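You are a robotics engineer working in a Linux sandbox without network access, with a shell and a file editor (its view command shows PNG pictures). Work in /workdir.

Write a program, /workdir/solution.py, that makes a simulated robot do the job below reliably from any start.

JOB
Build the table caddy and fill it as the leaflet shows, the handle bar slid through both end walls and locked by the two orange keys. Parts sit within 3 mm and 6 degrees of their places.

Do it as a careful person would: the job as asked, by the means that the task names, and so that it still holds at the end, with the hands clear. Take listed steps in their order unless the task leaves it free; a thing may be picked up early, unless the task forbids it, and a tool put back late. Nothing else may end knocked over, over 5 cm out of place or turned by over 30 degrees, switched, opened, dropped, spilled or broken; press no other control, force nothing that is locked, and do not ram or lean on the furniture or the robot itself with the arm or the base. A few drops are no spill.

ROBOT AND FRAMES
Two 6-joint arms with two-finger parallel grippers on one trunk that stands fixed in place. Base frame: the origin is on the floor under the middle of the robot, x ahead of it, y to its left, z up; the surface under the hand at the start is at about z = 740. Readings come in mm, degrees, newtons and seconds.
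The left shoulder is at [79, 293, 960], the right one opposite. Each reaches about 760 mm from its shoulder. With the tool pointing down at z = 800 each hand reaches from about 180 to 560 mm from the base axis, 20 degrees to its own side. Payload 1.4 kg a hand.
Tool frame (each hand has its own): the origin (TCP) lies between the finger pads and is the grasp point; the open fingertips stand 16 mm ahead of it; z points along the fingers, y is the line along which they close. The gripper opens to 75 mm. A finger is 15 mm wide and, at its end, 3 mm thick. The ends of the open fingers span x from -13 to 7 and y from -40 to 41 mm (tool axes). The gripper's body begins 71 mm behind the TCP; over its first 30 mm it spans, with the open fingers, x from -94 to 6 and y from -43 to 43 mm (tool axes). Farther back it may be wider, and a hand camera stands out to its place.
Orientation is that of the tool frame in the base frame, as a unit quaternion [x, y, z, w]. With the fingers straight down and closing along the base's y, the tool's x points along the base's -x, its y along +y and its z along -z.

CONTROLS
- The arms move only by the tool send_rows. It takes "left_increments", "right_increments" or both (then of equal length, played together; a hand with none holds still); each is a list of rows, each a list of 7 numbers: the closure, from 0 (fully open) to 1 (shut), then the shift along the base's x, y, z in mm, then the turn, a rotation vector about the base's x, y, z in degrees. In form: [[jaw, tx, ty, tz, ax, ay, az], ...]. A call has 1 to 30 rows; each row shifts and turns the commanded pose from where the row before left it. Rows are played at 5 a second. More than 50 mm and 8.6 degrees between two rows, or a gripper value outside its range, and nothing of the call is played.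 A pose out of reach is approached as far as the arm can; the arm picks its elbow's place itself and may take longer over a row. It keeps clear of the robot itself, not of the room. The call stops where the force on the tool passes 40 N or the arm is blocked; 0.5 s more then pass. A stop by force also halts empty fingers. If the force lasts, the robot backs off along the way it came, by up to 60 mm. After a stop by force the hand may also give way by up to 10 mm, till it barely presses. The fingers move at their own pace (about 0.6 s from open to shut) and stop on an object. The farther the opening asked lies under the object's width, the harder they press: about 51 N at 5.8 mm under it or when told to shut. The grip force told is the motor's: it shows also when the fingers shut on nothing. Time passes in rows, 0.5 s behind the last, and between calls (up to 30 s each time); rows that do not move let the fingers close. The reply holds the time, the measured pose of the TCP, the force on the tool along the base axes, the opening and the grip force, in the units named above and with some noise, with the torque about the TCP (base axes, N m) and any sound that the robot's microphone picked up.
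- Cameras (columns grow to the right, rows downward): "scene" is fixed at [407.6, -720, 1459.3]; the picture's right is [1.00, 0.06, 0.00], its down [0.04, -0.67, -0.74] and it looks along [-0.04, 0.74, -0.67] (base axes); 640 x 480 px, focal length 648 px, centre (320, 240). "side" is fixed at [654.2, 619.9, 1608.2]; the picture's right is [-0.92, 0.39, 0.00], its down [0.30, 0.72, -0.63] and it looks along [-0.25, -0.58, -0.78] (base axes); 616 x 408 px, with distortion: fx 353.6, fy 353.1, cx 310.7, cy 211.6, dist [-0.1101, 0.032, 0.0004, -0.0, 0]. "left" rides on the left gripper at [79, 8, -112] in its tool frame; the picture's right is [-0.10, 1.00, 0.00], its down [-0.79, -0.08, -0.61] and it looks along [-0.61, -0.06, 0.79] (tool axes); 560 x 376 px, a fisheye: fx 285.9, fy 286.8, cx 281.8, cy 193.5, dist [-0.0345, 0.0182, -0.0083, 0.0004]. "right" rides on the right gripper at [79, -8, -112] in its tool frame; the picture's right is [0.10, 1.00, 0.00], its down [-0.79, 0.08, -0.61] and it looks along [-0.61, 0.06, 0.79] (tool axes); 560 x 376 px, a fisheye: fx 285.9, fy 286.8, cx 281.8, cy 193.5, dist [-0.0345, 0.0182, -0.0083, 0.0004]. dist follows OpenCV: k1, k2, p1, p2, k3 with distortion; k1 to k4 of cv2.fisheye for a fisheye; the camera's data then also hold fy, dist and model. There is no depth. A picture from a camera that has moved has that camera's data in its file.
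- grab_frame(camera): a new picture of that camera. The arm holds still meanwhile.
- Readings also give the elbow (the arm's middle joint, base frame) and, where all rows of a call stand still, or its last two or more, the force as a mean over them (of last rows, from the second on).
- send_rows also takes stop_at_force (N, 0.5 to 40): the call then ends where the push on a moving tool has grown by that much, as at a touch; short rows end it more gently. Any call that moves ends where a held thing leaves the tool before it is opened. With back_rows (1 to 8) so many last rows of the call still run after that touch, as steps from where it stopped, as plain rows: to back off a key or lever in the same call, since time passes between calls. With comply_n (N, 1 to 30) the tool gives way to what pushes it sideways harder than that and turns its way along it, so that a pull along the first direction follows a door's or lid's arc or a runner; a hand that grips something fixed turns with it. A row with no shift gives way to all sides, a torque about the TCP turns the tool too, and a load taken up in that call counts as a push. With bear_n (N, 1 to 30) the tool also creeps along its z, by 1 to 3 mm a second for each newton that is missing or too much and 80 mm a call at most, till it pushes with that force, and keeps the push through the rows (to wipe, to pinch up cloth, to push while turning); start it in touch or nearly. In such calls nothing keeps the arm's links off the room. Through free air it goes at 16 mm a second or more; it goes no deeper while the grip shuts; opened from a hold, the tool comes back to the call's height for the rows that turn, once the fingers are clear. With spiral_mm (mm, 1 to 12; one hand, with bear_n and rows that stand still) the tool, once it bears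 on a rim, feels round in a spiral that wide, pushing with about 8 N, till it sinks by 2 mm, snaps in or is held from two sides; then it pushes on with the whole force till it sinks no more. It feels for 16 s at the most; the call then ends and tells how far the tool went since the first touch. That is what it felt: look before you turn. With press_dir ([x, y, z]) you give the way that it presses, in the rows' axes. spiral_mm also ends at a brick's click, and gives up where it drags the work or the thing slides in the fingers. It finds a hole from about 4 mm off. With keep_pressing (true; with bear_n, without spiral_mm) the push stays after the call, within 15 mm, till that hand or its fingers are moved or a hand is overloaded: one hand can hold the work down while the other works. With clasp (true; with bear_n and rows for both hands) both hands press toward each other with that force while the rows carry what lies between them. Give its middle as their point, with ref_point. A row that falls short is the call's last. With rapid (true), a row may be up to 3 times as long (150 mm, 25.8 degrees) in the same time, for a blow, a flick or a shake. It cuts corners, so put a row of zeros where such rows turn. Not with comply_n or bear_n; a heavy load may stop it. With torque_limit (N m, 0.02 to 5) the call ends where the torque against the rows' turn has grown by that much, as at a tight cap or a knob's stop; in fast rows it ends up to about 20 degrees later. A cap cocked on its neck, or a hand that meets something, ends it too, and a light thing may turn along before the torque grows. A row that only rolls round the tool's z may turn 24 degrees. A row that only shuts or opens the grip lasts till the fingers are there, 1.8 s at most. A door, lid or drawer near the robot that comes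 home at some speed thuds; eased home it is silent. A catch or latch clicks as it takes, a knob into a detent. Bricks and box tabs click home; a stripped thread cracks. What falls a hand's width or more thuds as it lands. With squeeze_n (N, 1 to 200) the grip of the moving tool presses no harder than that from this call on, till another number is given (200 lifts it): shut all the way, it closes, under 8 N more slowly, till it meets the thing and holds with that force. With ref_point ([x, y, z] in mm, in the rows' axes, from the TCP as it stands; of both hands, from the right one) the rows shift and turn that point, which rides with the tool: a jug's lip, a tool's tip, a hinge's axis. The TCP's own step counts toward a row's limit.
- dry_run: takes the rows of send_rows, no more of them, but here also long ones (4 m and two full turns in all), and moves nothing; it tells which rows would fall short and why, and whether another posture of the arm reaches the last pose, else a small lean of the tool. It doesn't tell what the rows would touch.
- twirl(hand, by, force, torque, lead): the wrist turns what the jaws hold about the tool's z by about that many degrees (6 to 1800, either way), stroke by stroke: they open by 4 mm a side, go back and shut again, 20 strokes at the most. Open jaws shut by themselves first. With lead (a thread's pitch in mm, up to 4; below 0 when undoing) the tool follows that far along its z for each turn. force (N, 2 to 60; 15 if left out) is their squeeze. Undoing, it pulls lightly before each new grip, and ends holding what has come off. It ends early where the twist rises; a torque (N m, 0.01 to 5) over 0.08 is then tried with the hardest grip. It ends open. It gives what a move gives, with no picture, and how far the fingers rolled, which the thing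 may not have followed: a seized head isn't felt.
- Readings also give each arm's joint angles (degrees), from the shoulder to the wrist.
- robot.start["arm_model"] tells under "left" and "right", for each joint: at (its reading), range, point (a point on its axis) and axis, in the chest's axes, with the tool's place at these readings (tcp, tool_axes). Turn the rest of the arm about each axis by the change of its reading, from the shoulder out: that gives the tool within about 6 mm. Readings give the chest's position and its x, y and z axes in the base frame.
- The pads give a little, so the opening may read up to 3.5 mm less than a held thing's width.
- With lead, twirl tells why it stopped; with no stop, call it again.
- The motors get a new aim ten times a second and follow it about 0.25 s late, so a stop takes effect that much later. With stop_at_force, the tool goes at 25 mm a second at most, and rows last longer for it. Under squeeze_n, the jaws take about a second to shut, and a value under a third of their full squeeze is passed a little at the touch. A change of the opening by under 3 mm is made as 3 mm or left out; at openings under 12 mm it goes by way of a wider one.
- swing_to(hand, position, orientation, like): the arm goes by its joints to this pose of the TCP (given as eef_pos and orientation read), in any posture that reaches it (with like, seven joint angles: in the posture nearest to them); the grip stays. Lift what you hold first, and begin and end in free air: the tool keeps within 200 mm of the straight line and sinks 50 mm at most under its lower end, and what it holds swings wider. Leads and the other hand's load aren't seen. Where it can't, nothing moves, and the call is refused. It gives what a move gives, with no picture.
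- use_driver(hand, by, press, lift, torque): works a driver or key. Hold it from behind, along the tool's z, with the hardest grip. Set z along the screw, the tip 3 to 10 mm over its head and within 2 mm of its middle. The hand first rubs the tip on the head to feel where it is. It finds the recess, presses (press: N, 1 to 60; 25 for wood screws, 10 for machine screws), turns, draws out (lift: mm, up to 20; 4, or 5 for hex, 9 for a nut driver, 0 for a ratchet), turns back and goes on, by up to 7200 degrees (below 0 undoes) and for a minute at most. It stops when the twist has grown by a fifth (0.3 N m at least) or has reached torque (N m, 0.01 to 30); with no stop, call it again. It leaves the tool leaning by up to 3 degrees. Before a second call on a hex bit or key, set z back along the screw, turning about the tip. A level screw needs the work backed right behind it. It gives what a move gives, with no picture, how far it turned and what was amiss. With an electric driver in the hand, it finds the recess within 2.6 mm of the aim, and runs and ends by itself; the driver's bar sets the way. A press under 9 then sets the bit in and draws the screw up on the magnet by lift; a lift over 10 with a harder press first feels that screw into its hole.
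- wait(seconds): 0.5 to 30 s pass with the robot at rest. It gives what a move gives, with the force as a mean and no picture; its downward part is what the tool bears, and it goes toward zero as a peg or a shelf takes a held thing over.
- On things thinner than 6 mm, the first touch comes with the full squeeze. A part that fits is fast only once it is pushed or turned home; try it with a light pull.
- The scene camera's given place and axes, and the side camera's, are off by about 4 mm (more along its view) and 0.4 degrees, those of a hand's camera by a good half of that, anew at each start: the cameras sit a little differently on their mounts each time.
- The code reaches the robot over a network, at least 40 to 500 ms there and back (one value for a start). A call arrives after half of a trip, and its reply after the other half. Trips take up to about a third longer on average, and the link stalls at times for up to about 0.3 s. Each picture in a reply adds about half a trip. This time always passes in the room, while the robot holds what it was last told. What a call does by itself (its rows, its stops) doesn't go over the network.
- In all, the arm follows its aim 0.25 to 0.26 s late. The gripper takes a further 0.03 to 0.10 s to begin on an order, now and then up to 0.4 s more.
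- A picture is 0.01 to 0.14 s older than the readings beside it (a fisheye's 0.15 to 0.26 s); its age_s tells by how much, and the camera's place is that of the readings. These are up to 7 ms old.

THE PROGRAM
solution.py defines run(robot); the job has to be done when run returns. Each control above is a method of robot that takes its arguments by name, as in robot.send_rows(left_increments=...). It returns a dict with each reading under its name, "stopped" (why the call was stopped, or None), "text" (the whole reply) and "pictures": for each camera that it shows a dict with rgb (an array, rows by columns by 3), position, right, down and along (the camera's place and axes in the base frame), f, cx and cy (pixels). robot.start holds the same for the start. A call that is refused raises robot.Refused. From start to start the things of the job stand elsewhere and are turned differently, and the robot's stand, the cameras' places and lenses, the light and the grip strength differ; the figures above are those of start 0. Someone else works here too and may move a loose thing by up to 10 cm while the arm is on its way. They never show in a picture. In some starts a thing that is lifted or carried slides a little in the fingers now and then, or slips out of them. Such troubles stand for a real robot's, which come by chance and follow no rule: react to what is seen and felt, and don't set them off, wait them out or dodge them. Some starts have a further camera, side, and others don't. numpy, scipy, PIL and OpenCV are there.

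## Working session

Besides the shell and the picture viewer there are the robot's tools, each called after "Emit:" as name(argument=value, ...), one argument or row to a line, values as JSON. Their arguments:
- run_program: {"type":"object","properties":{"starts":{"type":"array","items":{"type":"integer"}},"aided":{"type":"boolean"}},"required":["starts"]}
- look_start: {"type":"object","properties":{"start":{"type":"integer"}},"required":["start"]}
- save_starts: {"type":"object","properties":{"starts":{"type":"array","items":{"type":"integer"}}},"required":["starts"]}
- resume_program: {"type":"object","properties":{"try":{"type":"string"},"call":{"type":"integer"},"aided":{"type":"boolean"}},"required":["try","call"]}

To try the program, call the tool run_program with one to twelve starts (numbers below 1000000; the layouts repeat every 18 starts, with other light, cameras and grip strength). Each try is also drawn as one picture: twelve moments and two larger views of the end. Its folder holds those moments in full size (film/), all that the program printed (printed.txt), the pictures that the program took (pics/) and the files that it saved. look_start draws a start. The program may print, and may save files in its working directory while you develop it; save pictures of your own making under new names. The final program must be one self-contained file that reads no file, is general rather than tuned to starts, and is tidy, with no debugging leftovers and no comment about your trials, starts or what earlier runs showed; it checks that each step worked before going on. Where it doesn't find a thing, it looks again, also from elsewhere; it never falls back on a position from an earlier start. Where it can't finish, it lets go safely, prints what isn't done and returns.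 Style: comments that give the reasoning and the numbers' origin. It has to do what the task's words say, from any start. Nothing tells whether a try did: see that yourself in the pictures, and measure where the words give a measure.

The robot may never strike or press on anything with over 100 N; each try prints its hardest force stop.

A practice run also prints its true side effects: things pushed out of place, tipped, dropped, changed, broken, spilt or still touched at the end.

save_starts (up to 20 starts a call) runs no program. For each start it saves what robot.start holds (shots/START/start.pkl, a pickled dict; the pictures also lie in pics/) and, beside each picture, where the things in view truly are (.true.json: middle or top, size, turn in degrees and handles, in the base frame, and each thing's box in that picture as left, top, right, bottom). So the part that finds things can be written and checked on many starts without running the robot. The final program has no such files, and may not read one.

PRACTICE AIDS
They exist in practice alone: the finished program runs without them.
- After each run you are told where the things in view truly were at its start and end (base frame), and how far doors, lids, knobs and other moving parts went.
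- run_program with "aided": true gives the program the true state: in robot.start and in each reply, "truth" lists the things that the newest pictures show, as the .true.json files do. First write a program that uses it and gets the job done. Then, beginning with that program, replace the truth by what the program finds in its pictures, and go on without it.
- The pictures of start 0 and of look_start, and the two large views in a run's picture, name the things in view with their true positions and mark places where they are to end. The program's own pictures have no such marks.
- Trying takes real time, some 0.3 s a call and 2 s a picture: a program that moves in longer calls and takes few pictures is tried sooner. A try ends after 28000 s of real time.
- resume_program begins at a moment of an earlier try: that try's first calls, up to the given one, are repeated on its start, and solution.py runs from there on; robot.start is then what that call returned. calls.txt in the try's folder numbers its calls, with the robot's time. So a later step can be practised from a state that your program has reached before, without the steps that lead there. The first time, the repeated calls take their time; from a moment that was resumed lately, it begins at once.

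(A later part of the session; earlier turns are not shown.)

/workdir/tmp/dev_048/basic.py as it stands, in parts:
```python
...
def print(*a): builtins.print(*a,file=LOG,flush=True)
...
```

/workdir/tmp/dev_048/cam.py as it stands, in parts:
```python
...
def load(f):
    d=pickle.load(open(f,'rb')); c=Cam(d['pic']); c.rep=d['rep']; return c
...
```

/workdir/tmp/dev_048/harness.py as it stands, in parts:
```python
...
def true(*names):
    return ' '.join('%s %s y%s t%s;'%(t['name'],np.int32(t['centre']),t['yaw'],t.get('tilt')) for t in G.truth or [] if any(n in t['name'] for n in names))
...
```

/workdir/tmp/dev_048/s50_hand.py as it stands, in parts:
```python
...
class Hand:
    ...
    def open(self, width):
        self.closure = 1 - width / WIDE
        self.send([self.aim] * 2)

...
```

```bash
cd /workdir; cat dev/s60_plan.py dev/s25_find.py
```

```text
from s50_hand import *
from scipy.sparse.csgraph import dijkstra

# ---------------------------------------------------------------- planning

PAD = np.array([0, 0, 10.0])   # the pads' middle in tool axes
IN_RACK = np.array([0.2, 0.2, 0.05, 0.5, 0.05, 0.1])   # the doubt about a sheet that stands untouched in its slot
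# The robot's own beam and mast, with the room that it keeps from them.
STAND = [(Lump([(x, y, z) for x in xs for y in ys for z in zs]), np.eye(4))
         for xs, ys, zs in (((-100, 165), (-420, 420), (0, 910)), ((-45, 45), (-45, 45), (0, 1700)))]
# The leaflet stands behind the work and leans back by 36 degrees.
BACKDROP = Lump([(x, y, z) for x, z in ((0, 0), (200, 275), (200, 0)) for y in (-700, 900)])

# The table goes on to the right of this kit, with other people's things on it.
NEIGHBOURS = Lump([(x, y, z) for x in (200, 900) for y in (-900, -290) for z in (0, 130)])

# Until the table has been searched, anything as tall as an end wall in its rack may stand anywhere on it.
UNSEEN = Lump([(x, y, z) for x in (200, 800) for y in (-900, 900) for z in (TABLE, TABLE + 145)])


def room_around(centres, radii, bodies, floor=TABLE, far=60.0):
    """The least gap (at most `far`) between the balls of each pose and the bodies or the table."""
    points, radius = centres.reshape(-1, 3), np.broadcast_to(radii, centres.shape[:2]).ravel()
    gaps = np.minimum(points[:, 2] - floor - radius, far)
    low, high = points - (radius + far)[:, None], points + (radius + far)[:, None]
    for shape, place in bodies:
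        frame = place @ shape.axes
        corners = put(frame, shape.corners)
        near = np.flatnonzero(low[:, 2] < corners[:, 2].max())
        near = near[np.all((low[near, :2] < corners.max(0)[:2]) & (high[near, :2] > corners.min(0)[:2]), 1)]
        gaps[near] = np.minimum(gaps[near], shape.distance(put(inv(frame), points[near])) - radius[near])
    return gaps.reshape(centres.shape[:2]).min(1)


def room_at(places, balls, bodies):
    """The least gap between the bodies and a set of balls that is put at each of these poses."""
    return room_around(put_all(np.reshape(places, (-1, 4, 4)), balls[:, :3]), balls[:, 3], bodies, -np.inf)


def between(centres, radii, others, their_radii):
    """The least gap between two sets of balls, pose by pose."""
    squares = np.sum(centres ** 2, -1)[..., None] + np.sum(others ** 2, -1)[..., None, :] - 2 * centres @ np.swapaxes(others, -1, -2)
    return (np.sqrt(np.maximum(squares, 0)) - radii[:, None] - their_radii).min((-2, -1))


def arm_room(hand, q, balls, bodies, partner=None):
    """The least gap between an arm and the bodies, itself and its partner's balls."""
    if np.ndim(q) > 1 and len(q) > 400:   # in portions, to spare memory
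        return np.concatenate([arm_room(hand, q[i:i + 400], balls, bodies, partner) for i in range(0, len(q), 400)])
    centres, radii = hand.balls(q, balls)
    gaps = np.minimum(room_around(centres[:, :-1], radii[:-1], bodies + STAND), room_self(centres, radii))
    if partner is not None:   # the robot keeps its arms apart by itself, which would spoil a planned move
        gaps = np.minimum(gaps, between(centres, radii, *partner) - 15)
    return gaps


def room_self(centres, radii):
    big = np.flatnonzero(radii[:-11] > 7)
    return 50 + 5 * between(centres[:, big], radii[big], centres[:, -8:], radii[-8:])   # its own links need no room to spare


def strain(hand, q):
    """Grows as joints near their limits, steeply over the last degrees, so that a plan keeps a reserve; infinite at them.

    An elbow that is bent by less than some 25 degrees costs extra: its friction then scatters a move by 5 mm."""
    margin = np.maximum(hand.chain.margin(q), 0)
    cost = np.sum(np.exp(-margin / [8, 8, 14, 6, 12, 8]) + np.maximum(4.5 - margin, 0), -1) + (22 / np.maximum(q[..., 2], 6)) ** 3
    return np.where(margin.min(-1) > 1, cost, np.inf)


def shortest(lengths, passable):
    """The nodes after node 0 on the shortest way to node 1. Legs are tested in batches, the most promising first."""
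    lengths, tested = lengths.copy(), np.eye(len(lengths), dtype=bool)
    for turn_count in range(40):
        far, before = dijkstra(np.where(np.isfinite(lengths), lengths, 0), indices=[0, 1], return_predecessors=True)
        if not np.isfinite(far[0, 1]):
            break
        way = [1]
        while way[0]:
            way.insert(0, before[0, way[0]])
        if tested[way[:-1], way[1:]].all():
            return way[1:]
        through = np.where(tested, np.inf, far[0][:, None] + lengths + far[1])
        legs = np.argsort(through, None)[:min(1 + 10 * turn_count, 40)]
        i, j = np.unravel_index(legs[np.isfinite(through.flat[legs])], through.shape)
        tested[i, j] = tested[j, i] = True
        lengths[i, j] = lengths[j, i] = np.where(passable(i, j), lengths[i, j], np.inf)
    return None


def plan_way(hand, start, goal, balls, bodies, partner, rng, upright=None):
    """Corners of a free way in joint space. upright: a direction (tool axes) that has to keep pointing up."""
    def room(q):
        gaps = arm_room(hand, q, balls, bodies, partner)
        return gaps if upright is None else np.where(hand.arm.place(q)[0][:, 2, :3] @ upright > 0.85, gaps, -99)

    ends = np.array([start, goal])
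    end_tools, end_room = hand.arm.place(ends)[0], room(ends)

    def free_of_all(q, wanted):
        # near the two ends the way can be no freer than they are
        away = np.linalg.norm(hand.arm.place(q)[0][:, None, :3, 3] - end_tools[:, :3, 3], axis=2)
        return room(q) > np.minimum(wanted, (end_room - 1 + 0.2 * away).min(1))

    for wanted, count in ((22, 0), (22, 120), (12, 250), (8, 400)):
        shares, reach = np.clip(rng.uniform(-0.6, 1.6, count), 0, 1), rng.uniform(0.15, 1, (count, 1))
        lifted = hand.arm.place(start + shares[:, None] * (goal - start))[0]
        inward = unit((hand.chain.root - lifted[:, :3, 3]) * (1, 1, 0))
        lifted[:, :3, 3] += reach * (rng.uniform(40, 190, (count, 1)) * Z + rng.uniform(-20, 130, (count, 1)) * inward + rng.normal(0, 30, (count, 3)))
        swung = start + shares[:, None] * (goal - start) + reach * rng.normal([0, -18, 8, 0, 0, 0], [14, 12, 12, 12, 10, 10], (count, 6))
        nodes = np.vstack([hand.arm.solve(lifted), swung])
        nodes = nodes[hand.chain.margin(nodes).min(1) > 3]
        nodes = np.vstack([ends, nodes[free_of_all(nodes, wanted + 4)]]) if len(nodes) else ends
        places = hand.arm.place(nodes)[0][:, :3, 3]
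        lengths = np.linalg.norm(places[:, None] - places, axis=2) + 3 * np.linalg.norm(nodes[:, None] - nodes, axis=2)
        crowded = np.r_[0, 0, 60 - np.minimum(room(nodes[2:]), 60)] if len(nodes) > 2 else np.zeros(2)

        def passable(first, second):
            # tested more closely toward its ends, where a way may be tight
            legs = [nodes[i] + (nodes[j] - nodes[i]) * np.sin(np.linspace(0, np.pi / 2, int(lengths[i, j] / 17) + 5))[:, None] ** 2
                    for i, j in zip(first, second)]
            return np.logical_and.reduceat(free_of_all(np.vstack(legs), wanted), np.cumsum([0] + [len(leg) for leg in legs[:-1]]))

        way = shortest(lengths + 40 + crowded + crowded[:, None], passable)
        if way:
            return list(nodes[way])
    return None


class Web:
    """A place across which a part that lies flat can be pinched."""

    def __init__(self, width, opening, spots):
        """spots: poses of the fingertips' lowest point, z away from what the part lies on and y across the web."""
        self.width, self.opening, leans = width, opening, np.arange(-40, 41, 10)
        tools = [level(0, 0, 5.25 * abs(np.sin(np.radians(lean))), roll) @ pose(r=DOWN @ rot(Y, lean)) @ pose((0, 0, -15.5))
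                 for roll in (0, 180) for lean in leans]
        self.grips = np.array([spot @ tool for spot in spots for tool in tools])
        self.costs = np.tile((leans / 20) ** 2, 2 * len(spots))


class Part(Frame):
    """A thing to be moved, with the ways to hold it."""

    def __init__(self, belief, name, shape, width, spots, standoff, lift, entry, leans=range(-72, 73, 8), force=200):
        """width: where it is held; spots: (x, y, z, cost) for the pads; standoff: how far back the fingers are clear of it;
        lift: how far up it is clear of its rack; entry: how far from its seat it is clear of the caddy; force: the squeeze."""
        super().__init__(belief, name, shape)
        self.width, self.standoff, self.lift, self.entry, self.force = width, standoff, lift, entry, force
        self.round, self.skin = isinstance(shape, Bottle), skin(shape)
        self.opening = width + (24 if self.round else 16)
        self.turns = np.array([level(0, 0, 0, yaw) for yaw in range(0, 360, 15 if self.round else 180)])
        self.grips = np.array([pose(spot[:3], rot(Y, lean) @ DOWN) @ pose(-PAD) for spot in spots for lean in leans])
        self.grip_costs = np.array([spot[3] + (lean / 55) ** 2 for spot in spots for lean in leans])
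        clear = room_at(self.grips, BODY_BALLS, [(shape, np.eye(4))]) > 2
        self.grips, self.grip_costs = self.grips[clear], self.grip_costs[clear]
        # A sheet out of reach is taken with the hand leaning out of its plane: (degrees, cost). Its slot has play for about 7 degrees.
        self.slants = [] if width > 6 else [(4, 2), (7, 3.5), (10, 9)]
        self.webs = []
        self.home = self.taken_from = self.last_seen = None

    def stand_in(self, rack, local):
        self.home = rack, local
        self.attach(rack, local, IN_RACK)

    def racked(self):
        return self.home is not None and self.parent is self.home[0]

    def with_web(self, width, opening, spots, yaw=90):
        """A sheet that lies flat is pinched across a narrow web at one of these spots of its outline, the fingertips 3.5 mm below its face."""
        spots = [self.shape.axes @ pose(r=rot(Y, face)) @ level(side * x, y, -0.5, yaw)
                 for face in (0, 180) for x, y in spots for side in ((1, -1) if x else (1,))]
        self.webs.append(Web(width, opening, spots))
        return self

    def lying(self, place):
        """The pose nearest to this one in which the part lies flat on the table."""
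        middle = put(self.shape.axes, self.shape.box.mean(0))
        normal = np.cross(place[:3, 2], unit(np.cross(Z, place[:3, 2]))) if self.round else (place @ self.shape.axes)[:3, 2]
        r = Rotation.align_vectors([np.copysign(1, normal[2]) * Z], [normal])[0].as_matrix() @ place[:3, :3]
        return pose(np.r_[put(place, middle)[:2], TABLE + (21 if self.round else 3)] - r @ middle, r)

    def upright(self):
        return self.pose()[2, 2] > 0.95

    def lose(self):
        self.last_seen, self.parent, self.anchor = self.pose(), None, None

    def way_out(self, grips):
        """The direction in which the part leaves its seat, in its own axes: the bar toward the end that is held, all else upward."""
        return np.sign(grips[..., :1, 3]) * X if self.name == "handle bar" else np.zeros(grips.shape[:-2] + (3,)) + Z

    def balls(self, grip, width):
        """The hand with this part in it."""
        return np.vstack([hand_balls(width), np.c_[put(inv(grip), self.skin[:, :3]), self.skin[:, 3]]])


def tilted(degrees):
    return pose(PAD, rot(X, degrees)) @ pose(-PAD)


def stations(tools, rise, release):
    """For tool poses at the part: those poses, the ones with the fingers drawn back, and the lifted ones."""
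    lifted = tools.copy()
    lifted[..., :3, 3] += rise
    return np.stack([tools, tools @ pose((0, 0, -release)), lifted], -3)


def station_costs(hand, part, tools, rise, bodies, opening, partner=None):
    """What it costs to hold the part with the tool at each of these poses, to come or go, and to lift it."""
    shape, q = tools.shape[:-2], hand.arm.solve(stations(tools, rise, part.standoff).reshape(-1, 3, 4, 4))
    costs = strain(hand, q).max(1)
    fit = np.flatnonzero(np.isfinite(costs))
    if len(fit) and bodies is not None:
        middle = np.concatenate([q[fit], (q[fit, :1] + q[fit, 1:]) / 2], 1)
        gaps = arm_room(hand, middle.reshape(-1, 6), hand_balls(opening), bodies, partner).reshape(len(fit), -1).min(1)
        costs[fit] += np.where(gaps > -1, 2 * np.exp(-np.maximum(gaps, 0) / 5) + 3 * np.maximum(2.5 - gaps, 0), np.inf)
    return costs.reshape(shape)


def pick_costs(hand, part, place, bodies):
    """For each of the part's grips: the least cost of taking it from `place`, and the tool's pose on the part for that."""
    costs, tools = np.full(len(part.grips), np.inf), part.grips.copy()
    for tilt, extra in [(0, 0)] + [(sign * tilt, extra) for tilt, extra in part.slants for sign in (1, -1)]:
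        todo = np.flatnonzero(costs > extra)
        if len(todo) == 0 or np.min(costs) < extra - 2:
            break
        options = part.turns @ (part.grips[todo] @ tilted(tilt))[:, None]
        tried = station_costs(hand, part, place @ options, part.lift * Z, bodies, part.opening + abs(tilt) / 2) + extra
        better = tried.min(1) < costs[todo]
        costs[todo[better]], tools[todo[better]] = tried.min(1)[better], options[np.arange(len(todo)), tried.argmin(1)][better]
    return costs + part.grip_costs, tools


def seat_costs(hand, part, seat, grips, bodies):
    """The cost of putting the part in (at one or many poses) with each grip, for each way round that it fits."""
    seats = seat[..., None, None, :, :] @ part.turns
    rise = (part.entry + 12) * (seats[..., :3, :3] @ part.way_out(grips)[:, None, :, None])[..., 0]
    return station_costs(hand, part, seats @ grips[:, None], rise, bodies, part.width + 8)
from s20_view import *
from scipy import fft

# ---------------------------------------------------------------- searching the table

CELL = 3.5
AREA = np.stack(np.meshgrid(np.arange(170, 780, CELL), np.arange(-480, 660, CELL), indexing="ij"), -1)   # all that the arms reach


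def peaks(score, count, apart):
    """Indices of the highest cells that lie at least `apart` cells from each other."""
    score, found = score.copy(), []
    for _ in range(count):
        i, j = np.unravel_index(np.argmax(score), score.shape)
        found.append((i, j))
        score[max(i - apart, 0):i + apart + 1, max(j - apart, 0):j + apart + 1] = -np.inf
    return found


def stencil(bodies):
    """Weighted points (x, y, z, paint, weight) for a stand and the sheets in it: each has its paint on it and not around it."""
    points, floor = [], put(bodies[0][1], (0, 0, bodies[0][0].high))[2]
    for shape, place in bodies:
        upright = shape.axes[2, 2] == 0
        inner = np.pad(shape.mask[::16, ::16], 6)   # cells of 2 mm
        weights = inner / inner.sum()
        band = cv2.dilate(inner, cv2.getStructuringElement(cv2.MORPH_ELLIPSE, (11, 11))) - inner
        weights -= (0.3 if upright else 0.8) * band / band.sum()   # behind an upright sheet there may well be another
        rows, columns = np.nonzero(weights)
        spots = put(place @ shape.axes, np.c_[shape.box[0, :2] + 2 * (np.c_[columns, rows] - 6), np.full(len(rows), 0 if upright else shape.high)])
        shown = spots[:, 2] > floor - 0.1
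        if upright:
            spots[:, 2] = floor + 7 + 14 * ((spots[:, 2] - floor) // 14)   # in layers
        points.append(np.c_[spots, np.full(len(spots), shape.paint), weights[rows, columns] / weights[inner > 0][shown[inner[rows, columns] > 0]].sum()][shown])
    return np.vstack(points) / (1, 1, 1, 1, len(bodies))


def stencil_guesses(views, bodies, allowed):
    """Where on the table each picture best matches these bodies: (score, view, pose), best first."""
    points = stencil(bodies)
    layers, layer = np.unique(points[:, 2:4], axis=0, return_inverse=True)
    size, yaws = (210, 360), np.arange(-180, 180, 7.5)   # AREA with a margin, so that nothing wraps round
    evidence = fft.rfft2(np.float32([[view.sees(at) * (view.lookup(view.match, int(paint), at) - 0.3) for height, paint in layers
                                      for at in [view.pixels(np.dstack([AREA, np.full(allowed.shape, height)]))]] for view in views]), size)
    best, which = np.zeros((2, len(views)) + allowed.shape)
    for yaw in yaws:
        kernel = np.zeros((len(layers),) + size, np.float32)
        np.add.at(kernel, (layer, *np.int32(np.round(-points[:, :3] @ rot(Z, yaw)[:2].T / CELL)).T), points[:, 4])
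        score = fft.irfft2(np.einsum("vlij,lij->vij", evidence, fft.rfft2(kernel)), size)[:, :allowed.shape[0], :allowed.shape[1]] * allowed
        which[score > best] = yaw
        best = np.maximum(best, score)
    return sorted([(scores[cell], view, level(*AREA[cell], 0, turns[cell])) for view, scores, turns in zip(views, best, which)
                   for cell in peaks(scores, 3, 10) if scores[cell] > 0.15], key=lambda guess: -guess[0])


def bottle_scores(views, shape, places, hiding):
    """How much each pose looks like this bottle's: edges along its outline and its paint within, over all views."""
    (radius, low), (_, high) = shape.profiles[0][1:3]
    cap = shape.profiles[1][1]
    # (radius, height, angle from the side that faces the camera, whether the edge runs upright)
    marks = np.array([(radius, z, side * 90, 1) for z in np.linspace(10, high - 4, 6) for side in (1, -1)]
                     + [(radius, low, angle, 0) for angle in (-60, -35, -12, 12, 35, 60)]
                     + [(*cap, angle, 0) for angle in (-160, -125, -50, 0, 50, 125, 160)]
                     + [(*shape.profiles[1][0], angle, 0) for angle in (-45, 0, 45)])
    core = put_all(places, [(0, 0, 14), (0, 0, 55), (0, 0, cap[1] - 3), (11, 0, 35), (-11, 0, 35), (0, 11, 35), (0, -11, 35)])
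    feet, axes, angles = places[:, None, :3, 3], places[:, None, :3, 2], np.radians(marks[:, 2:3])
    total, weight = np.zeros((2, len(places)))
    for view in views:
        toward = view.pose[:3, 3] - (feet + 40 * axes)[:, 0]
        sideways = unit(np.cross(axes, toward[:, None]))
        front = np.cross(sideways, axes) * np.sign(np.sum(axes * toward[:, None], 2, keepdims=True))   # seen from its foot, the far rim is the outline
        outward = np.cos(angles) * front + np.sin(angles) * sideways
        edge, seen = view.edge_evidence(feet + marks[:, :1] * outward + marks[:, 1:2] * axes,
                                        np.where(marks[:, 3:] > 0, axes, np.cross(axes, outward)))
        at = view.pixels(core)
        paint = np.sum(view.lookup(view.match, shape.paint, at) * view.sees(at), 1) / np.maximum(view.sees(at).sum(1), 1)
        share = seen.mean(1) * np.minimum(1, 1.5 * view.focal[0] / np.linalg.norm(toward, axis=1))
        share *= view.cast(hiding, unit(-toward))[0] > np.linalg.norm(toward, axis=1)
        total += share * paint ** 2 * (np.sum(edge * seen, 1) / np.maximum(seen.sum(1), 1) + 0.25 * (shape.paint != WHITE))
        weight += share
    return total / (weight + 0.5)


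def bottle_guesses(views, shape, allowed, hiding, count):
    middles = np.dstack([AREA, np.full(allowed.shape, TABLE + 45)])
    painted = [view.lookup(view.match, shape.paint, at) * view.sees(at) for view in views for at in [view.pixels(middles)]]
    worth, scores = allowed & (np.max(painted, 0) > 0.4), np.zeros(allowed.shape)
    feet = np.c_[AREA[worth], np.full(worth.sum(), TABLE), np.zeros((worth.sum(), 3))]
    scores[worth] = bottle_scores(views, shape, nudges(feet), hiding)
    return [(scores[cell], level(*AREA[cell], TABLE)) for cell in peaks(scores, count, 9)]


def plate_scorer(views, shape, known):
    """A score for poses of a sheet: how much of its face falls on its paint where the known bodies don't account for that."""
    rows, columns = np.nonzero(shape.mask)
    pick = np.random.default_rng(0).integers(len(rows), size=90)
    face, maps = put(shape.axes, shape.box[0] * (1, 1, 0) + np.c_[columns, rows, 0 * rows][pick] / 8), []
    for view in views:
        far, paint = view.render(known)
        fresh = cv2.erode(np.uint8(paint != shape.paint), np.ones((5, 5))) * view.clear[0]
        maps.append(np.array([fresh * (view.match[shape.paint] - 0.4), far]))

    def score(places):
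        points, total = put_all(places, face), 0
        for view, gain_and_depth in zip(views, maps):
            sight = points - view.pose[:3, 3]
            gain, depth = (view.lookup(gain_and_depth, which, at) for at in [view.pixels(points)] for which in (0, 1))
            facing = np.abs(np.sum(unit(sight[:, 0]) * (places[:, :3, :3] @ shape.axes[:3, 2]), 1))
            total = total + (facing + 0.1) * np.mean(gain * (depth > np.linalg.norm(sight, axis=2) - 8), 1)
        return total

    return score


def fallen_guesses(shape, score, likely, rng):
    """Poses in which a thing may have come to rest, best first: a random search near the first likely one, narrowed round its best finds."""
    count, middle = 60000, put(shape.axes, shape.box.mean(0))
    box = put(shape.axes, np.stack(np.meshgrid(*shape.box.T), -1).reshape(-1, 3)) - middle

    def lowest(places):
        return (places[:, 2, :3] @ box.T).min(1) + places[:, 2, 3] - TABLE

    def spun(axis, degrees):
        return nudges(np.outer(degrees, np.r_[0, 0, 0, axis]))

    # Most lie flat on the table; others lean, stand, or lie on the base, a rack or something higher.
    lying = pose(r=rot(Y, 90)) if isinstance(shape, Bottle) else inv(shape.axes)
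    tilts = rng.choice([0, 0, 0, 10, 10, 45], count) * rng.normal(0, 1, count)
    places = spun(X, tilts) @ spun(Z, rng.uniform(0, 360, count)) @ lying
    places[::10] = np.eye(4)
    places = spun(Z, rng.uniform(0, 360, count)) @ places
    places[:, :2, 3] = put(likely[0], middle)[:2] + rng.choice([40, 70, 110], (count, 1)) * rng.normal(0, 1, (count, 2))
    places[:, 2, 3] += rng.choice([0, 0, 0, 0, 0, 12, 18, 18, 40, 60, 90], count) - lowest(places)
    scores, seeds = np.concatenate([score(some @ pose(-middle)) for some in np.array_split(places, 30)]), []
    for place in places[np.argsort(-scores)[:600]]:
        if len(seeds) < 12 and all(np.linalg.norm(np.concatenate(gap(place, seed))) > 30 for seed in seeds):
            seeds.append(place)
    # most shapes look much the same end for end
    seeds = np.array(seeds + [seed @ inv(lying) @ level(x, 0, 0, 180) @ lying for seed in seeds[:3] for x in (0, -20)]
                     + [place @ pose(middle) for place in likely])
    for size in np.geomspace(10, 0.7, 30):
        steps = rng.normal(0, size, (len(seeds), 100, 6)) * (rng.random((len(seeds), 100, 6)) < 0.5)
        steps[:, 0] = 0
        places = np.repeat(seeds, 100, 0) @ nudges(steps.reshape(-1, 6))
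        places[:, 2, 3] -= np.minimum(lowest(places) + 3, 0)
        scores = score(places @ pose(-middle)).reshape(len(seeds), -1)
        seeds = places[100 * np.arange(len(seeds)) + scores.argmax(1)]
    scores = scores.max(1)
    return [seeds[i] @ pose(-middle) for i in np.argsort(-scores) if scores[i] > max(0.6 * scores.max(), 0.1)]


def table_front(views, before):
    """The x of the table's near edge: the line along y, at the table's height, on which all views show an edge."""
    xs = np.arange(130, before, 1.5)
    points = np.stack(np.meshgrid(xs, np.arange(-250, 400, 6.0), TABLE, indexing="ij"), -1)[:, :, 0]
    found = [view.edge_evidence(points, Y) for view in views]
    score = sum(np.sum(edge * seen, 1) for edge, seen in found) / (sum(seen.sum(1) for _, seen in found) + 40)
    return xs[np.argmax(score)], score.max()
```

View /workdir/runs/048_start50/film.png

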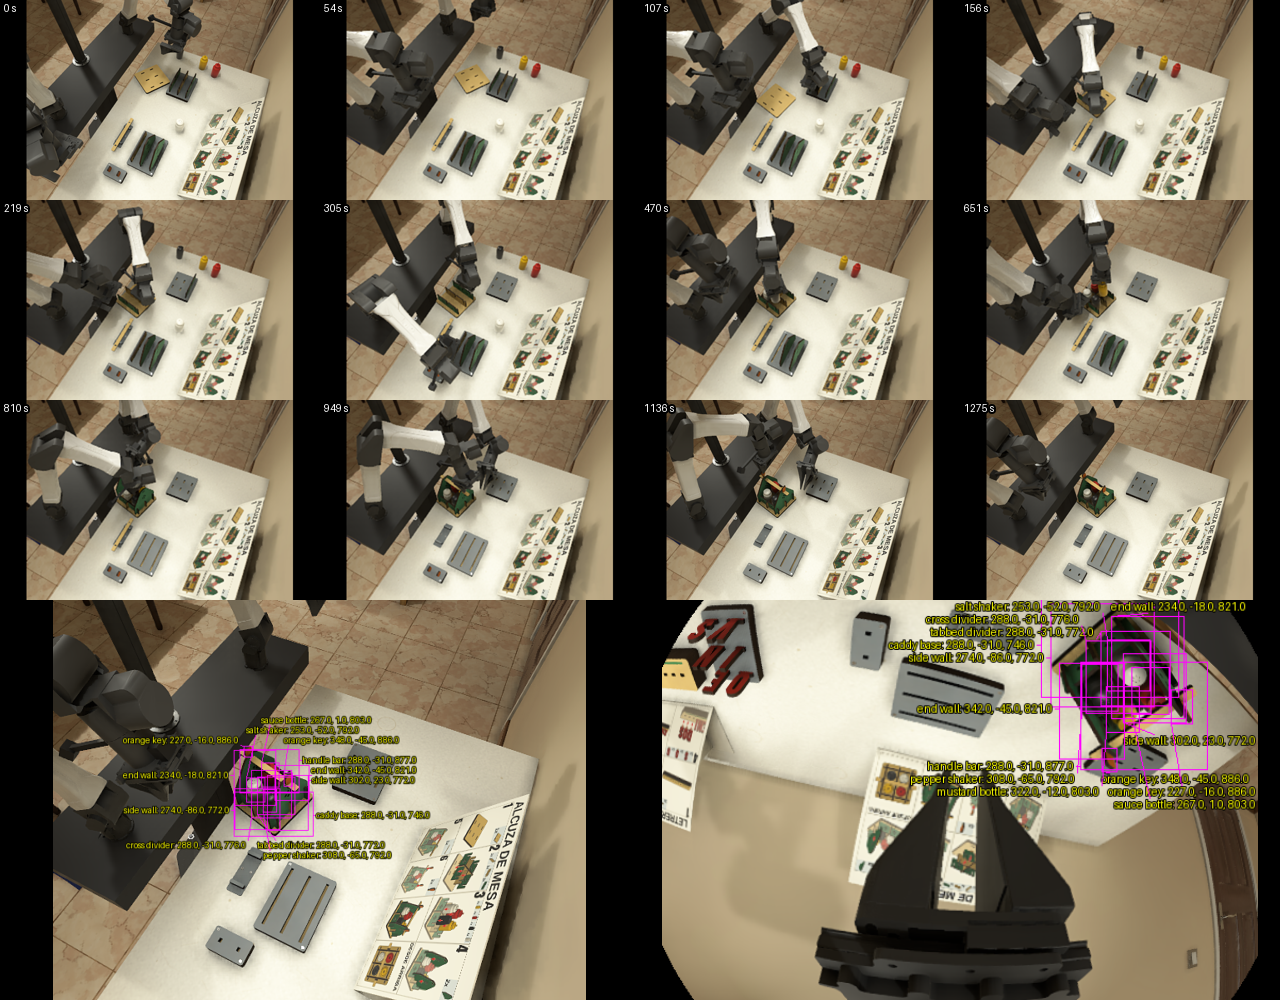

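```bash
cd /workdir; ls runs/048_start50/ runs/048_start50/film; python - <<'E'
import json
print(json.dumps(json.load(open('/workdir/shots/0/pics/000_scene.true.json')))[:2500])
E
```

```text
runs/048_start50/:
calls.txt
ck
film
film.png
log.txt
moves.txt
ov
pics
printed.txt
solution.py

runs/048_start50/film:
00_0s.png
01_54s.png
02_107s.png
03_156s.png
04_219s.png
05_305s.png
06_470s.png
07_651s.png
08_810s.png
09_949s.png
10_1136s.png
11_1275s.png
{"time_s": 0.0, "things": [{"name": "caddy base", "centre": [450.0, 62.0, 746.0], "size": [150.0, 150.0, 12.0], "yaw": 137.0, "tilt": 0, "foot_top_z": [740.0, 752.0], "box": [313, 199, 439, 290]}, {"name": "side wall", "centre": [425.0, 250.0, 778.0], "size": [140.0, 6.0, 57.0], "yaw": -90.0, "tilt": 0, "foot_top_z": [749.0, 806.0], "box": [360, 124, 364, 191]}, {"name": "side wall", "centre": [515.0, 250.0, 778.0], "size": [140.0, 6.0, 57.0], "yaw": -90.0, "tilt": 0, "foot_top_z": [749.0, 806.0], "box": [408, 125, 417, 192]}, {"name": "tabbed divider", "centre": [470.0, 250.0, 778.0], "size": [140.0, 6.0, 57.0], "yaw": -90.0, "tilt": 0, "foot_top_z": [749.0, 806.0], "box": [384, 124, 391, 191]}, {"name": "cross divider", "centre": [425.0, -155.0, 770.0], "size": [140.0, 6.0, 48.0], "yaw": -90.0, "tilt": 0, "foot_top_z": [746.0, 794.0], "box": [357, 286, 363, 385]}, {"name": "end wall", "centre": [470.0, -155.0, 815.0], "size": [140.0, 6.0, 138.0], "yaw": -90.0, "tilt": 0, "foot_top_z": [746.0, 884.0], "box": [389, 270, 402, 386]}, {"name": "end wall", "centre": [515.0, -155.0, 815.0], "size": [140.0, 6.0, 138.0], "yaw": -90.0, "tilt": 0, "foot_top_z": [746.0, 884.0], "box": [420, 271, 439, 387]}, {"name": "handle bar", "centre": [325.0, -130.0, 758.0], "size": [178.0, 16.0, 6.0], "yaw": -90.0, "tilt": 0, "foot_top_z": [755.0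, 761.0], "box": [277, 278, 299, 378]}, {"name": "orange key", "centre": [363.0, -295.0, 770.0], "size": [20.0, 6.0, 47.0], "yaw": -90.0, "tilt": 0, "foot_top_z": [747.0, 794.0], "box": [304, 408, 310, 432]}, {"name": "orange key", "centre": [407.0, -295.0, 770.0], "size": [20.0, 6.0, 47.0], "yaw": -90.0, "tilt": 0, "foot_top_z": [747.0, 794.0], "box": [341, 409, 347, 434]}, {"name": "salt shaker", "centre": [285.0, 369.0, 780.0], "size": [42.0, 42.0, 81.0], "yaw": -113.0, "tilt": 0, "foot_top_z": [740.0, 821.0], "box": [280, 99, 291, 140]}, {"name": "pepper shaker", "centre": [573.0, 254.0, 780.0], "size": [42.0, 42.0, 81.0], "yaw": -10.0, "tilt": 0, "foot_top_z": [740.0, 821.0], "box": [430, 135, 457, 182]}, {"name": "sauce bottle", "centre": [284.0, 30.0, 791.0], "size": [42.0, 42.0, 102.0], "yaw": 45.0, "tilt": 0, "foot_top_z": [740.0, 842.0], "box": [257, 205, 286, 263]}, {"name": "mustard bottle", "centre": [562.0, 413.0, 791.0], "size": [42.0, 42.0, 102.0], "yaw": -79.0, "tilt": 0, "foot_top_z": [740.0, 842.0], "box": [420, 83, 444, 134]}, {"name": "leaflet", "centre": [717.0, -36.0, 873.0], "size": [420.0, 193.0, 265.0], "yaw":
```

```bash
cd /workdir; cat dev/s30_chain.py; cat tmp/ed.py; awk 'length>140 {print FILENAME":"FNR": "$0}' dev/s*.py | grep -v "self.note"; head -5 runs/048_start50/calls.txt
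```

```text
from s25_find import *

# ---------------------------------------------------------------- the arms' geometry

JOINTS = [0, 1, 3, 4, 5, 6]   # the third of the seven readings belongs to no joint


class Chain:
    """An arm as a turning plane with three pitch joints, a side joint and a roll; solved in closed form.

    Its six angles (degrees) are: the plane's azimuth; the upper arm's pitch from straight up; the
    elbow's bend; the wrist's bend; the lean out of the plane; the roll about the tool's z."""

    def __init__(self, model, chest):
        point, axis = np.array(model["point"])[JOINTS] + chest, np.array(model["axis"])[JOINTS]
        tool = pose(np.array(model["tcp"]) + chest, Rotation.from_matrix(np.array(model["tool_axes"]).T).as_matrix())
        wrist = point[5] + axis[5] * ((point[4] - point[5]) @ axis[5])   # where the last two axes meet
        self.root = np.r_[point[0, :2], point[1, 2]]
        self.offset = np.linalg.norm(point[1] - self.root)
        self.links = np.linalg.norm([point[2] - point[1], point[3] - point[2], wrist - point[3]], axis=1)
        self.wrist = put(inv(tool), wrist)
        now = self.solve(tool)
        self.signs = np.sign(np.sum(axis * self.place(now)[2], 1))
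        self.zero = now - self.signs * np.array(model["at"])[JOINTS]
        self.limits = np.sort(self.zero[:, None] + self.signs[:, None] * np.array(model["range"])[JOINTS], 1)
        self.limits[2, 0] = 6   # the elbow is to stay short of straight

    def read(self, tool, angles):
        """The angles that best fit both the pose reading (good to 0.1 mm and 0.1 degrees) and the joints' readings."""
        direct = self.zero + self.signs * np.array(angles)[JOINTS]
        now = self.place(direct)[0]
        slopes = np.linalg.solve(twists(pose(now[:3, 3])), self.twists(direct))
        return direct + np.linalg.solve(slopes.T @ slopes + 1.5 * np.eye(6), slopes.T @ np.concatenate(gap(now, tool)))

    def margin(self, q):
        """Degrees that each joint has left to its nearer limit."""
        return np.minimum(q - self.limits[:, 0], self.limits[:, 1] - q)

    def place(self, q):
        """Tool poses, and a point and the axis of each joint, for one or many sets of angles."""
        q = np.radians(q)[..., None]
        out = np.cos(q[..., 0, :]) * X + np.sin(q[..., 0, :]) * Y
        across = np.cos(q[..., 0, :]) * Y - np.sin(q[..., 0, :]) * X
        points, pitch = [self.root + 0 * out, self.root + self.offset * out], 0
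        for i in range(3):
            pitch = pitch + q[..., 1 + i, :]
            ahead = np.sin(pitch) * out + np.cos(pitch) * Z
            points.append(points[-1] + self.links[i] * ahead)
        x0 = np.cos(pitch) * out - np.sin(pitch) * Z
        z = np.cos(q[..., 4, :]) * ahead - np.sin(q[..., 4, :]) * across
        y0 = np.cos(q[..., 4, :]) * across + np.sin(q[..., 4, :]) * ahead
        cosine, sine = np.cos(q[..., 5, :]), np.sin(q[..., 5, :])
        tool = np.zeros(out.shape[:-1] + (4, 4))
        tool[..., :3, :3] = np.stack([cosine * x0 + sine * y0, cosine * y0 - sine * x0, z], -1)
        tool[..., :3, 3], tool[..., 3, 3] = points[-1] - tool[..., :3, :3] @ self.wrist, 1
        return tool, np.stack(points + points[-1:], -2), np.stack([Z + 0 * out, across, across, across, x0, z], -2)

    def solve(self, tool):
        """Angles for one or many tool poses. Past full reach the elbow's bend comes out negative."""
        wrist = tool[..., :3, 3] + tool[..., :3, :3] @ self.wrist - self.root
        azimuth = np.arctan2(wrist[..., 1], wrist[..., 0])
        cosine, sine = np.cos(azimuth)[..., None], np.sin(azimuth)[..., None]
        out, across, z = cosine * X + sine * Y, cosine * Y - sine * X, tool[..., :3, 2]
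        pitch = np.pi - np.arctan2(np.sum(z * out, -1), -z[..., 2])
        lean = -np.arcsin(np.clip(np.sum(z * across, -1), -1, 1))
        x0 = np.cos(pitch)[..., None] * out - np.sin(pitch)[..., None] * Z
        roll = np.arctan2(-np.sum(x0 * tool[..., :3, 1], -1), np.sum(x0 * tool[..., :3, 0], -1))
        a, b, c = self.links
        far = np.hypot(wrist[..., 0], wrist[..., 1]) - self.offset - c * np.sin(pitch)
        high = wrist[..., 2] - c * np.cos(pitch)
        bend = (far ** 2 + high ** 2 - a * a - b * b) / (2 * a * b)
        elbow = np.arccos(np.clip(bend, -1, 1))
        shoulder = np.arctan2(far, high) - np.arctan2(b * np.sin(elbow), a + b * np.cos(elbow))
        return np.degrees(np.stack([azimuth, shoulder, elbow - np.maximum(bend - 1, 0), pitch - shoulder - elbow, lean, roll], -1))

    def twists(self, q):
        """Columns: how the hand moves for one degree of each joint."""
        _, points, axes = self.place(q)
        return np.radians(np.vstack([np.cross(points, axes).T, axes.T]))

    def loads(self, q):
        """Torque (N m) of the arm's own weight on each joint; the masses (kg) are estimates."""
        tool, points, axes = self.place(q)
        hand = tool[..., :3, 3] + tool[..., :3, :3] @ np.array([-44.0, 0, -130])
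        masses = [(1.2, points[..., 1:3, :].mean(-2), 1), (1.0, points[..., 2:4, :].mean(-2), 2), (0.4, points[..., 3, :], 3), (0.9, hand, 5)]
        lever = np.cross(Z, axes)
        return sum(-9.8e-3 * mass * np.sum((at[..., None, :] - points) * lever, -1) * (np.arange(6) <= last) for mass, at, last in masses)


def read_pose(reply, side):
    return pose(reply[side + "_eef_pos"], Rotation.from_quat(reply[side + "_orientation"]).as_matrix())
def sub(p,*pairs):
    p='/workdir/dev/'+p; s=open(p).read()
    for a,b in zip(pairs[::2],pairs[1::2]):
        assert s.count(a)==1,(p,s.count(a),a); s=s.replace(a,b)
    open(p,'w').write(s)
dev/s10_shapes.py:231: FINGER_BALLS = np.array([(3.5, 1.5, 13.5, 2), (3.5, 2, 7, 3), (3, 3, -1, 4), (3, 3, -8, 4), (2, 4, -16, 6), (0, 7, -30, 9), (-2, 12, -50, 13),
dev/s20_view.py:185:         outer = np.minimum(match[:, 7:-1], match[:, 8:]) * np.select([paint == WHITE, paint == BLACK], [0, 0.5], 1)   # these two are all around
dev/s20_view.py:235:                 score += near[np.arange(len(at)), np.clip(np.int32(2 * (np.sum((spots - at) * out, 2) - offsets[0]) + 0.5), 0, len(offsets) - 1)].mean(1)
dev/s25_find.py:30:         spots = put(place @ shape.axes, np.c_[shape.box[0, :2] + 2 * (np.c_[columns, rows] - 6), np.full(len(rows), 0 if upright else shape.high)])
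dev/s25_find.py:34:         points.append(np.c_[spots, np.full(len(spots), shape.paint), weights[rows, columns] / weights[inner > 0][shown[inner[rows, columns] > 0]].sum()][shown])
dev/s25_find.py:71:         front = np.cross(sideways, axes) * np.sign(np.sum(axes * toward[:, None], 2, keepdims=True))   # seen from its foot, the far rim is the outline
dev/s25_find.py:116:     """Poses in which a thing may have come to rest, best first: a random search near the first likely one, narrowed round its best finds."""
dev/s30_chain.py:85:         masses = [(1.2, points[..., 1:3, :].mean(-2), 1), (1.0, points[..., 2:4, :].mean(-2), 2), (0.4, points[..., 3, :], 3), (0.9, hand, 5)]
dev/s60_plan.py:109:         lifted[:, :3, 3] += reach * (rng.uniform(40, 190, (count, 1)) * Z + rng.uniform(-20, 130, (count, 1)) * inward + rng.normal(0, 30, (count, 3)))
dev/s60_plan.py:170:         """A sheet that lies flat is pinched across a narrow web at one of these spots of its outline, the fingertips 3.5 mm below its face."""
dev/s70_shop.py:59:         self.walls = [tabbed(belief, "side wall", SIDE_WALL), tabbed(belief, "tabbed divider", DIVIDER), tabbed(belief, "side wall", SIDE_WALL)]
dev/s75_scout.py:60:                 share = self.bears_out(thing, sorted(views, key=lambda other: (other is not view, np.linalg.norm(gap(other.pose, place)[0]))))
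dev/s75_scout.py:74:         return self.try_guesses(thing, views, [(view, shifted(place, height * Z)) for _, view, place in stencil_guesses(views, bodies, allowed)])
dev/s75_scout.py:78:         lines = np.array([[(x, y + across, 0) for across in (-11, -2, 0, 2, 11)] for x in (-33, -28, -23, 23, 28, 33) for y in (-PITCH, 0, PITCH)])
dev/s75_scout.py:125:                 self.front = table_front(views, min(put(place @ shape.axes, shape.corners)[:, 0].min() for shape, place in self.bodies()) + 10)[0]
dev/s75_scout.py:128:                         self.find_bottle(part, views, (AREA[..., 0] > self.front + 15) & (AREA[..., 0] < self.right_rack.pose()[0, 3] + 200))
dev/s75_scout.py:158:             return looks(places) * (middles[:, 0, 0] > self.front) * (room_around(middles, np.zeros(1), known, far=20) > 16 * part.round - 4)
dev/s80_hold.py:144:         So they shut lightly, and the hand swings about its wrist against that pull until the sheet is out and lies flat between the pads."""
dev/s81_salvage.py:23:         """The best of these from which the other hand can take the part over and seat it, if there is one. The first web is meant for that."""
dev/s81_salvage.py:80:             fingers, rest = between(first, radii, second, their_radii).min(), between(first[:, radii > 15], radii[radii > 15], second, their_radii).min()
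dev/s82_site.py:69:         axes = [put(part.pose(), np.outer((0, 35, 70), Z)) * (1, 1, 0) + (TABLE + 6) * Z for part in self.bottles]   # it may lie on its side
dev/s82_site.py:76:         spots = np.stack(np.meshgrid(np.arange(0, 200, 18) + max(self.front + 80, 280), np.arange(-160, 220, 18), np.arange(-90, 90, 15)), -1)
dev/s82_site.py:131:                     costs = station_costs(hand, base, levels([goal, np.r_[here[:2, 3], yaw_of(here)]])[:, None] @ grips, 0, bodies, base.opening)
dev/s82_site.py:132:                     options += [(cost, hand, grip, goal) for cost, grip in zip(costs.sum(0) + own + abs(spin) / 90, grips) if np.isfinite(cost)]
dev/s82_site.py:144:         costs = np.linalg.norm(spots - part.pose()[:2, 3], axis=1) - np.minimum(np.linalg.norm(spots - busy[-1][:2, 3], axis=1), 220) * 2 - 4 * room
dev/s82_site.py:163:         held = shifted(grip, (held[:3, 3] - grip[:3, 3]) * (1, 0, 1) - 1.6 * np.sign(grip[1, 3]) * Y)   # the fingers draw the web between them
dev/s82_site.py:192:                 if near.any() or nearer.any() or arm_room(hand, swept, hand_balls(self.base.opening), [(part.shape, part.pose())]).min() < 2:
dev/s85_build.py:196:         groups = [(placed(self.family(part)), placed(lower), self.bodies(self.family(part) + lower), np.r_[part.pose()[:2, 3], top]) for part in parts]
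1 3.1 s send_rows
2 4.3 s wait
3 4.4 s grab_frame
4 7.7 s send_rows
5 8.8 s wait
```

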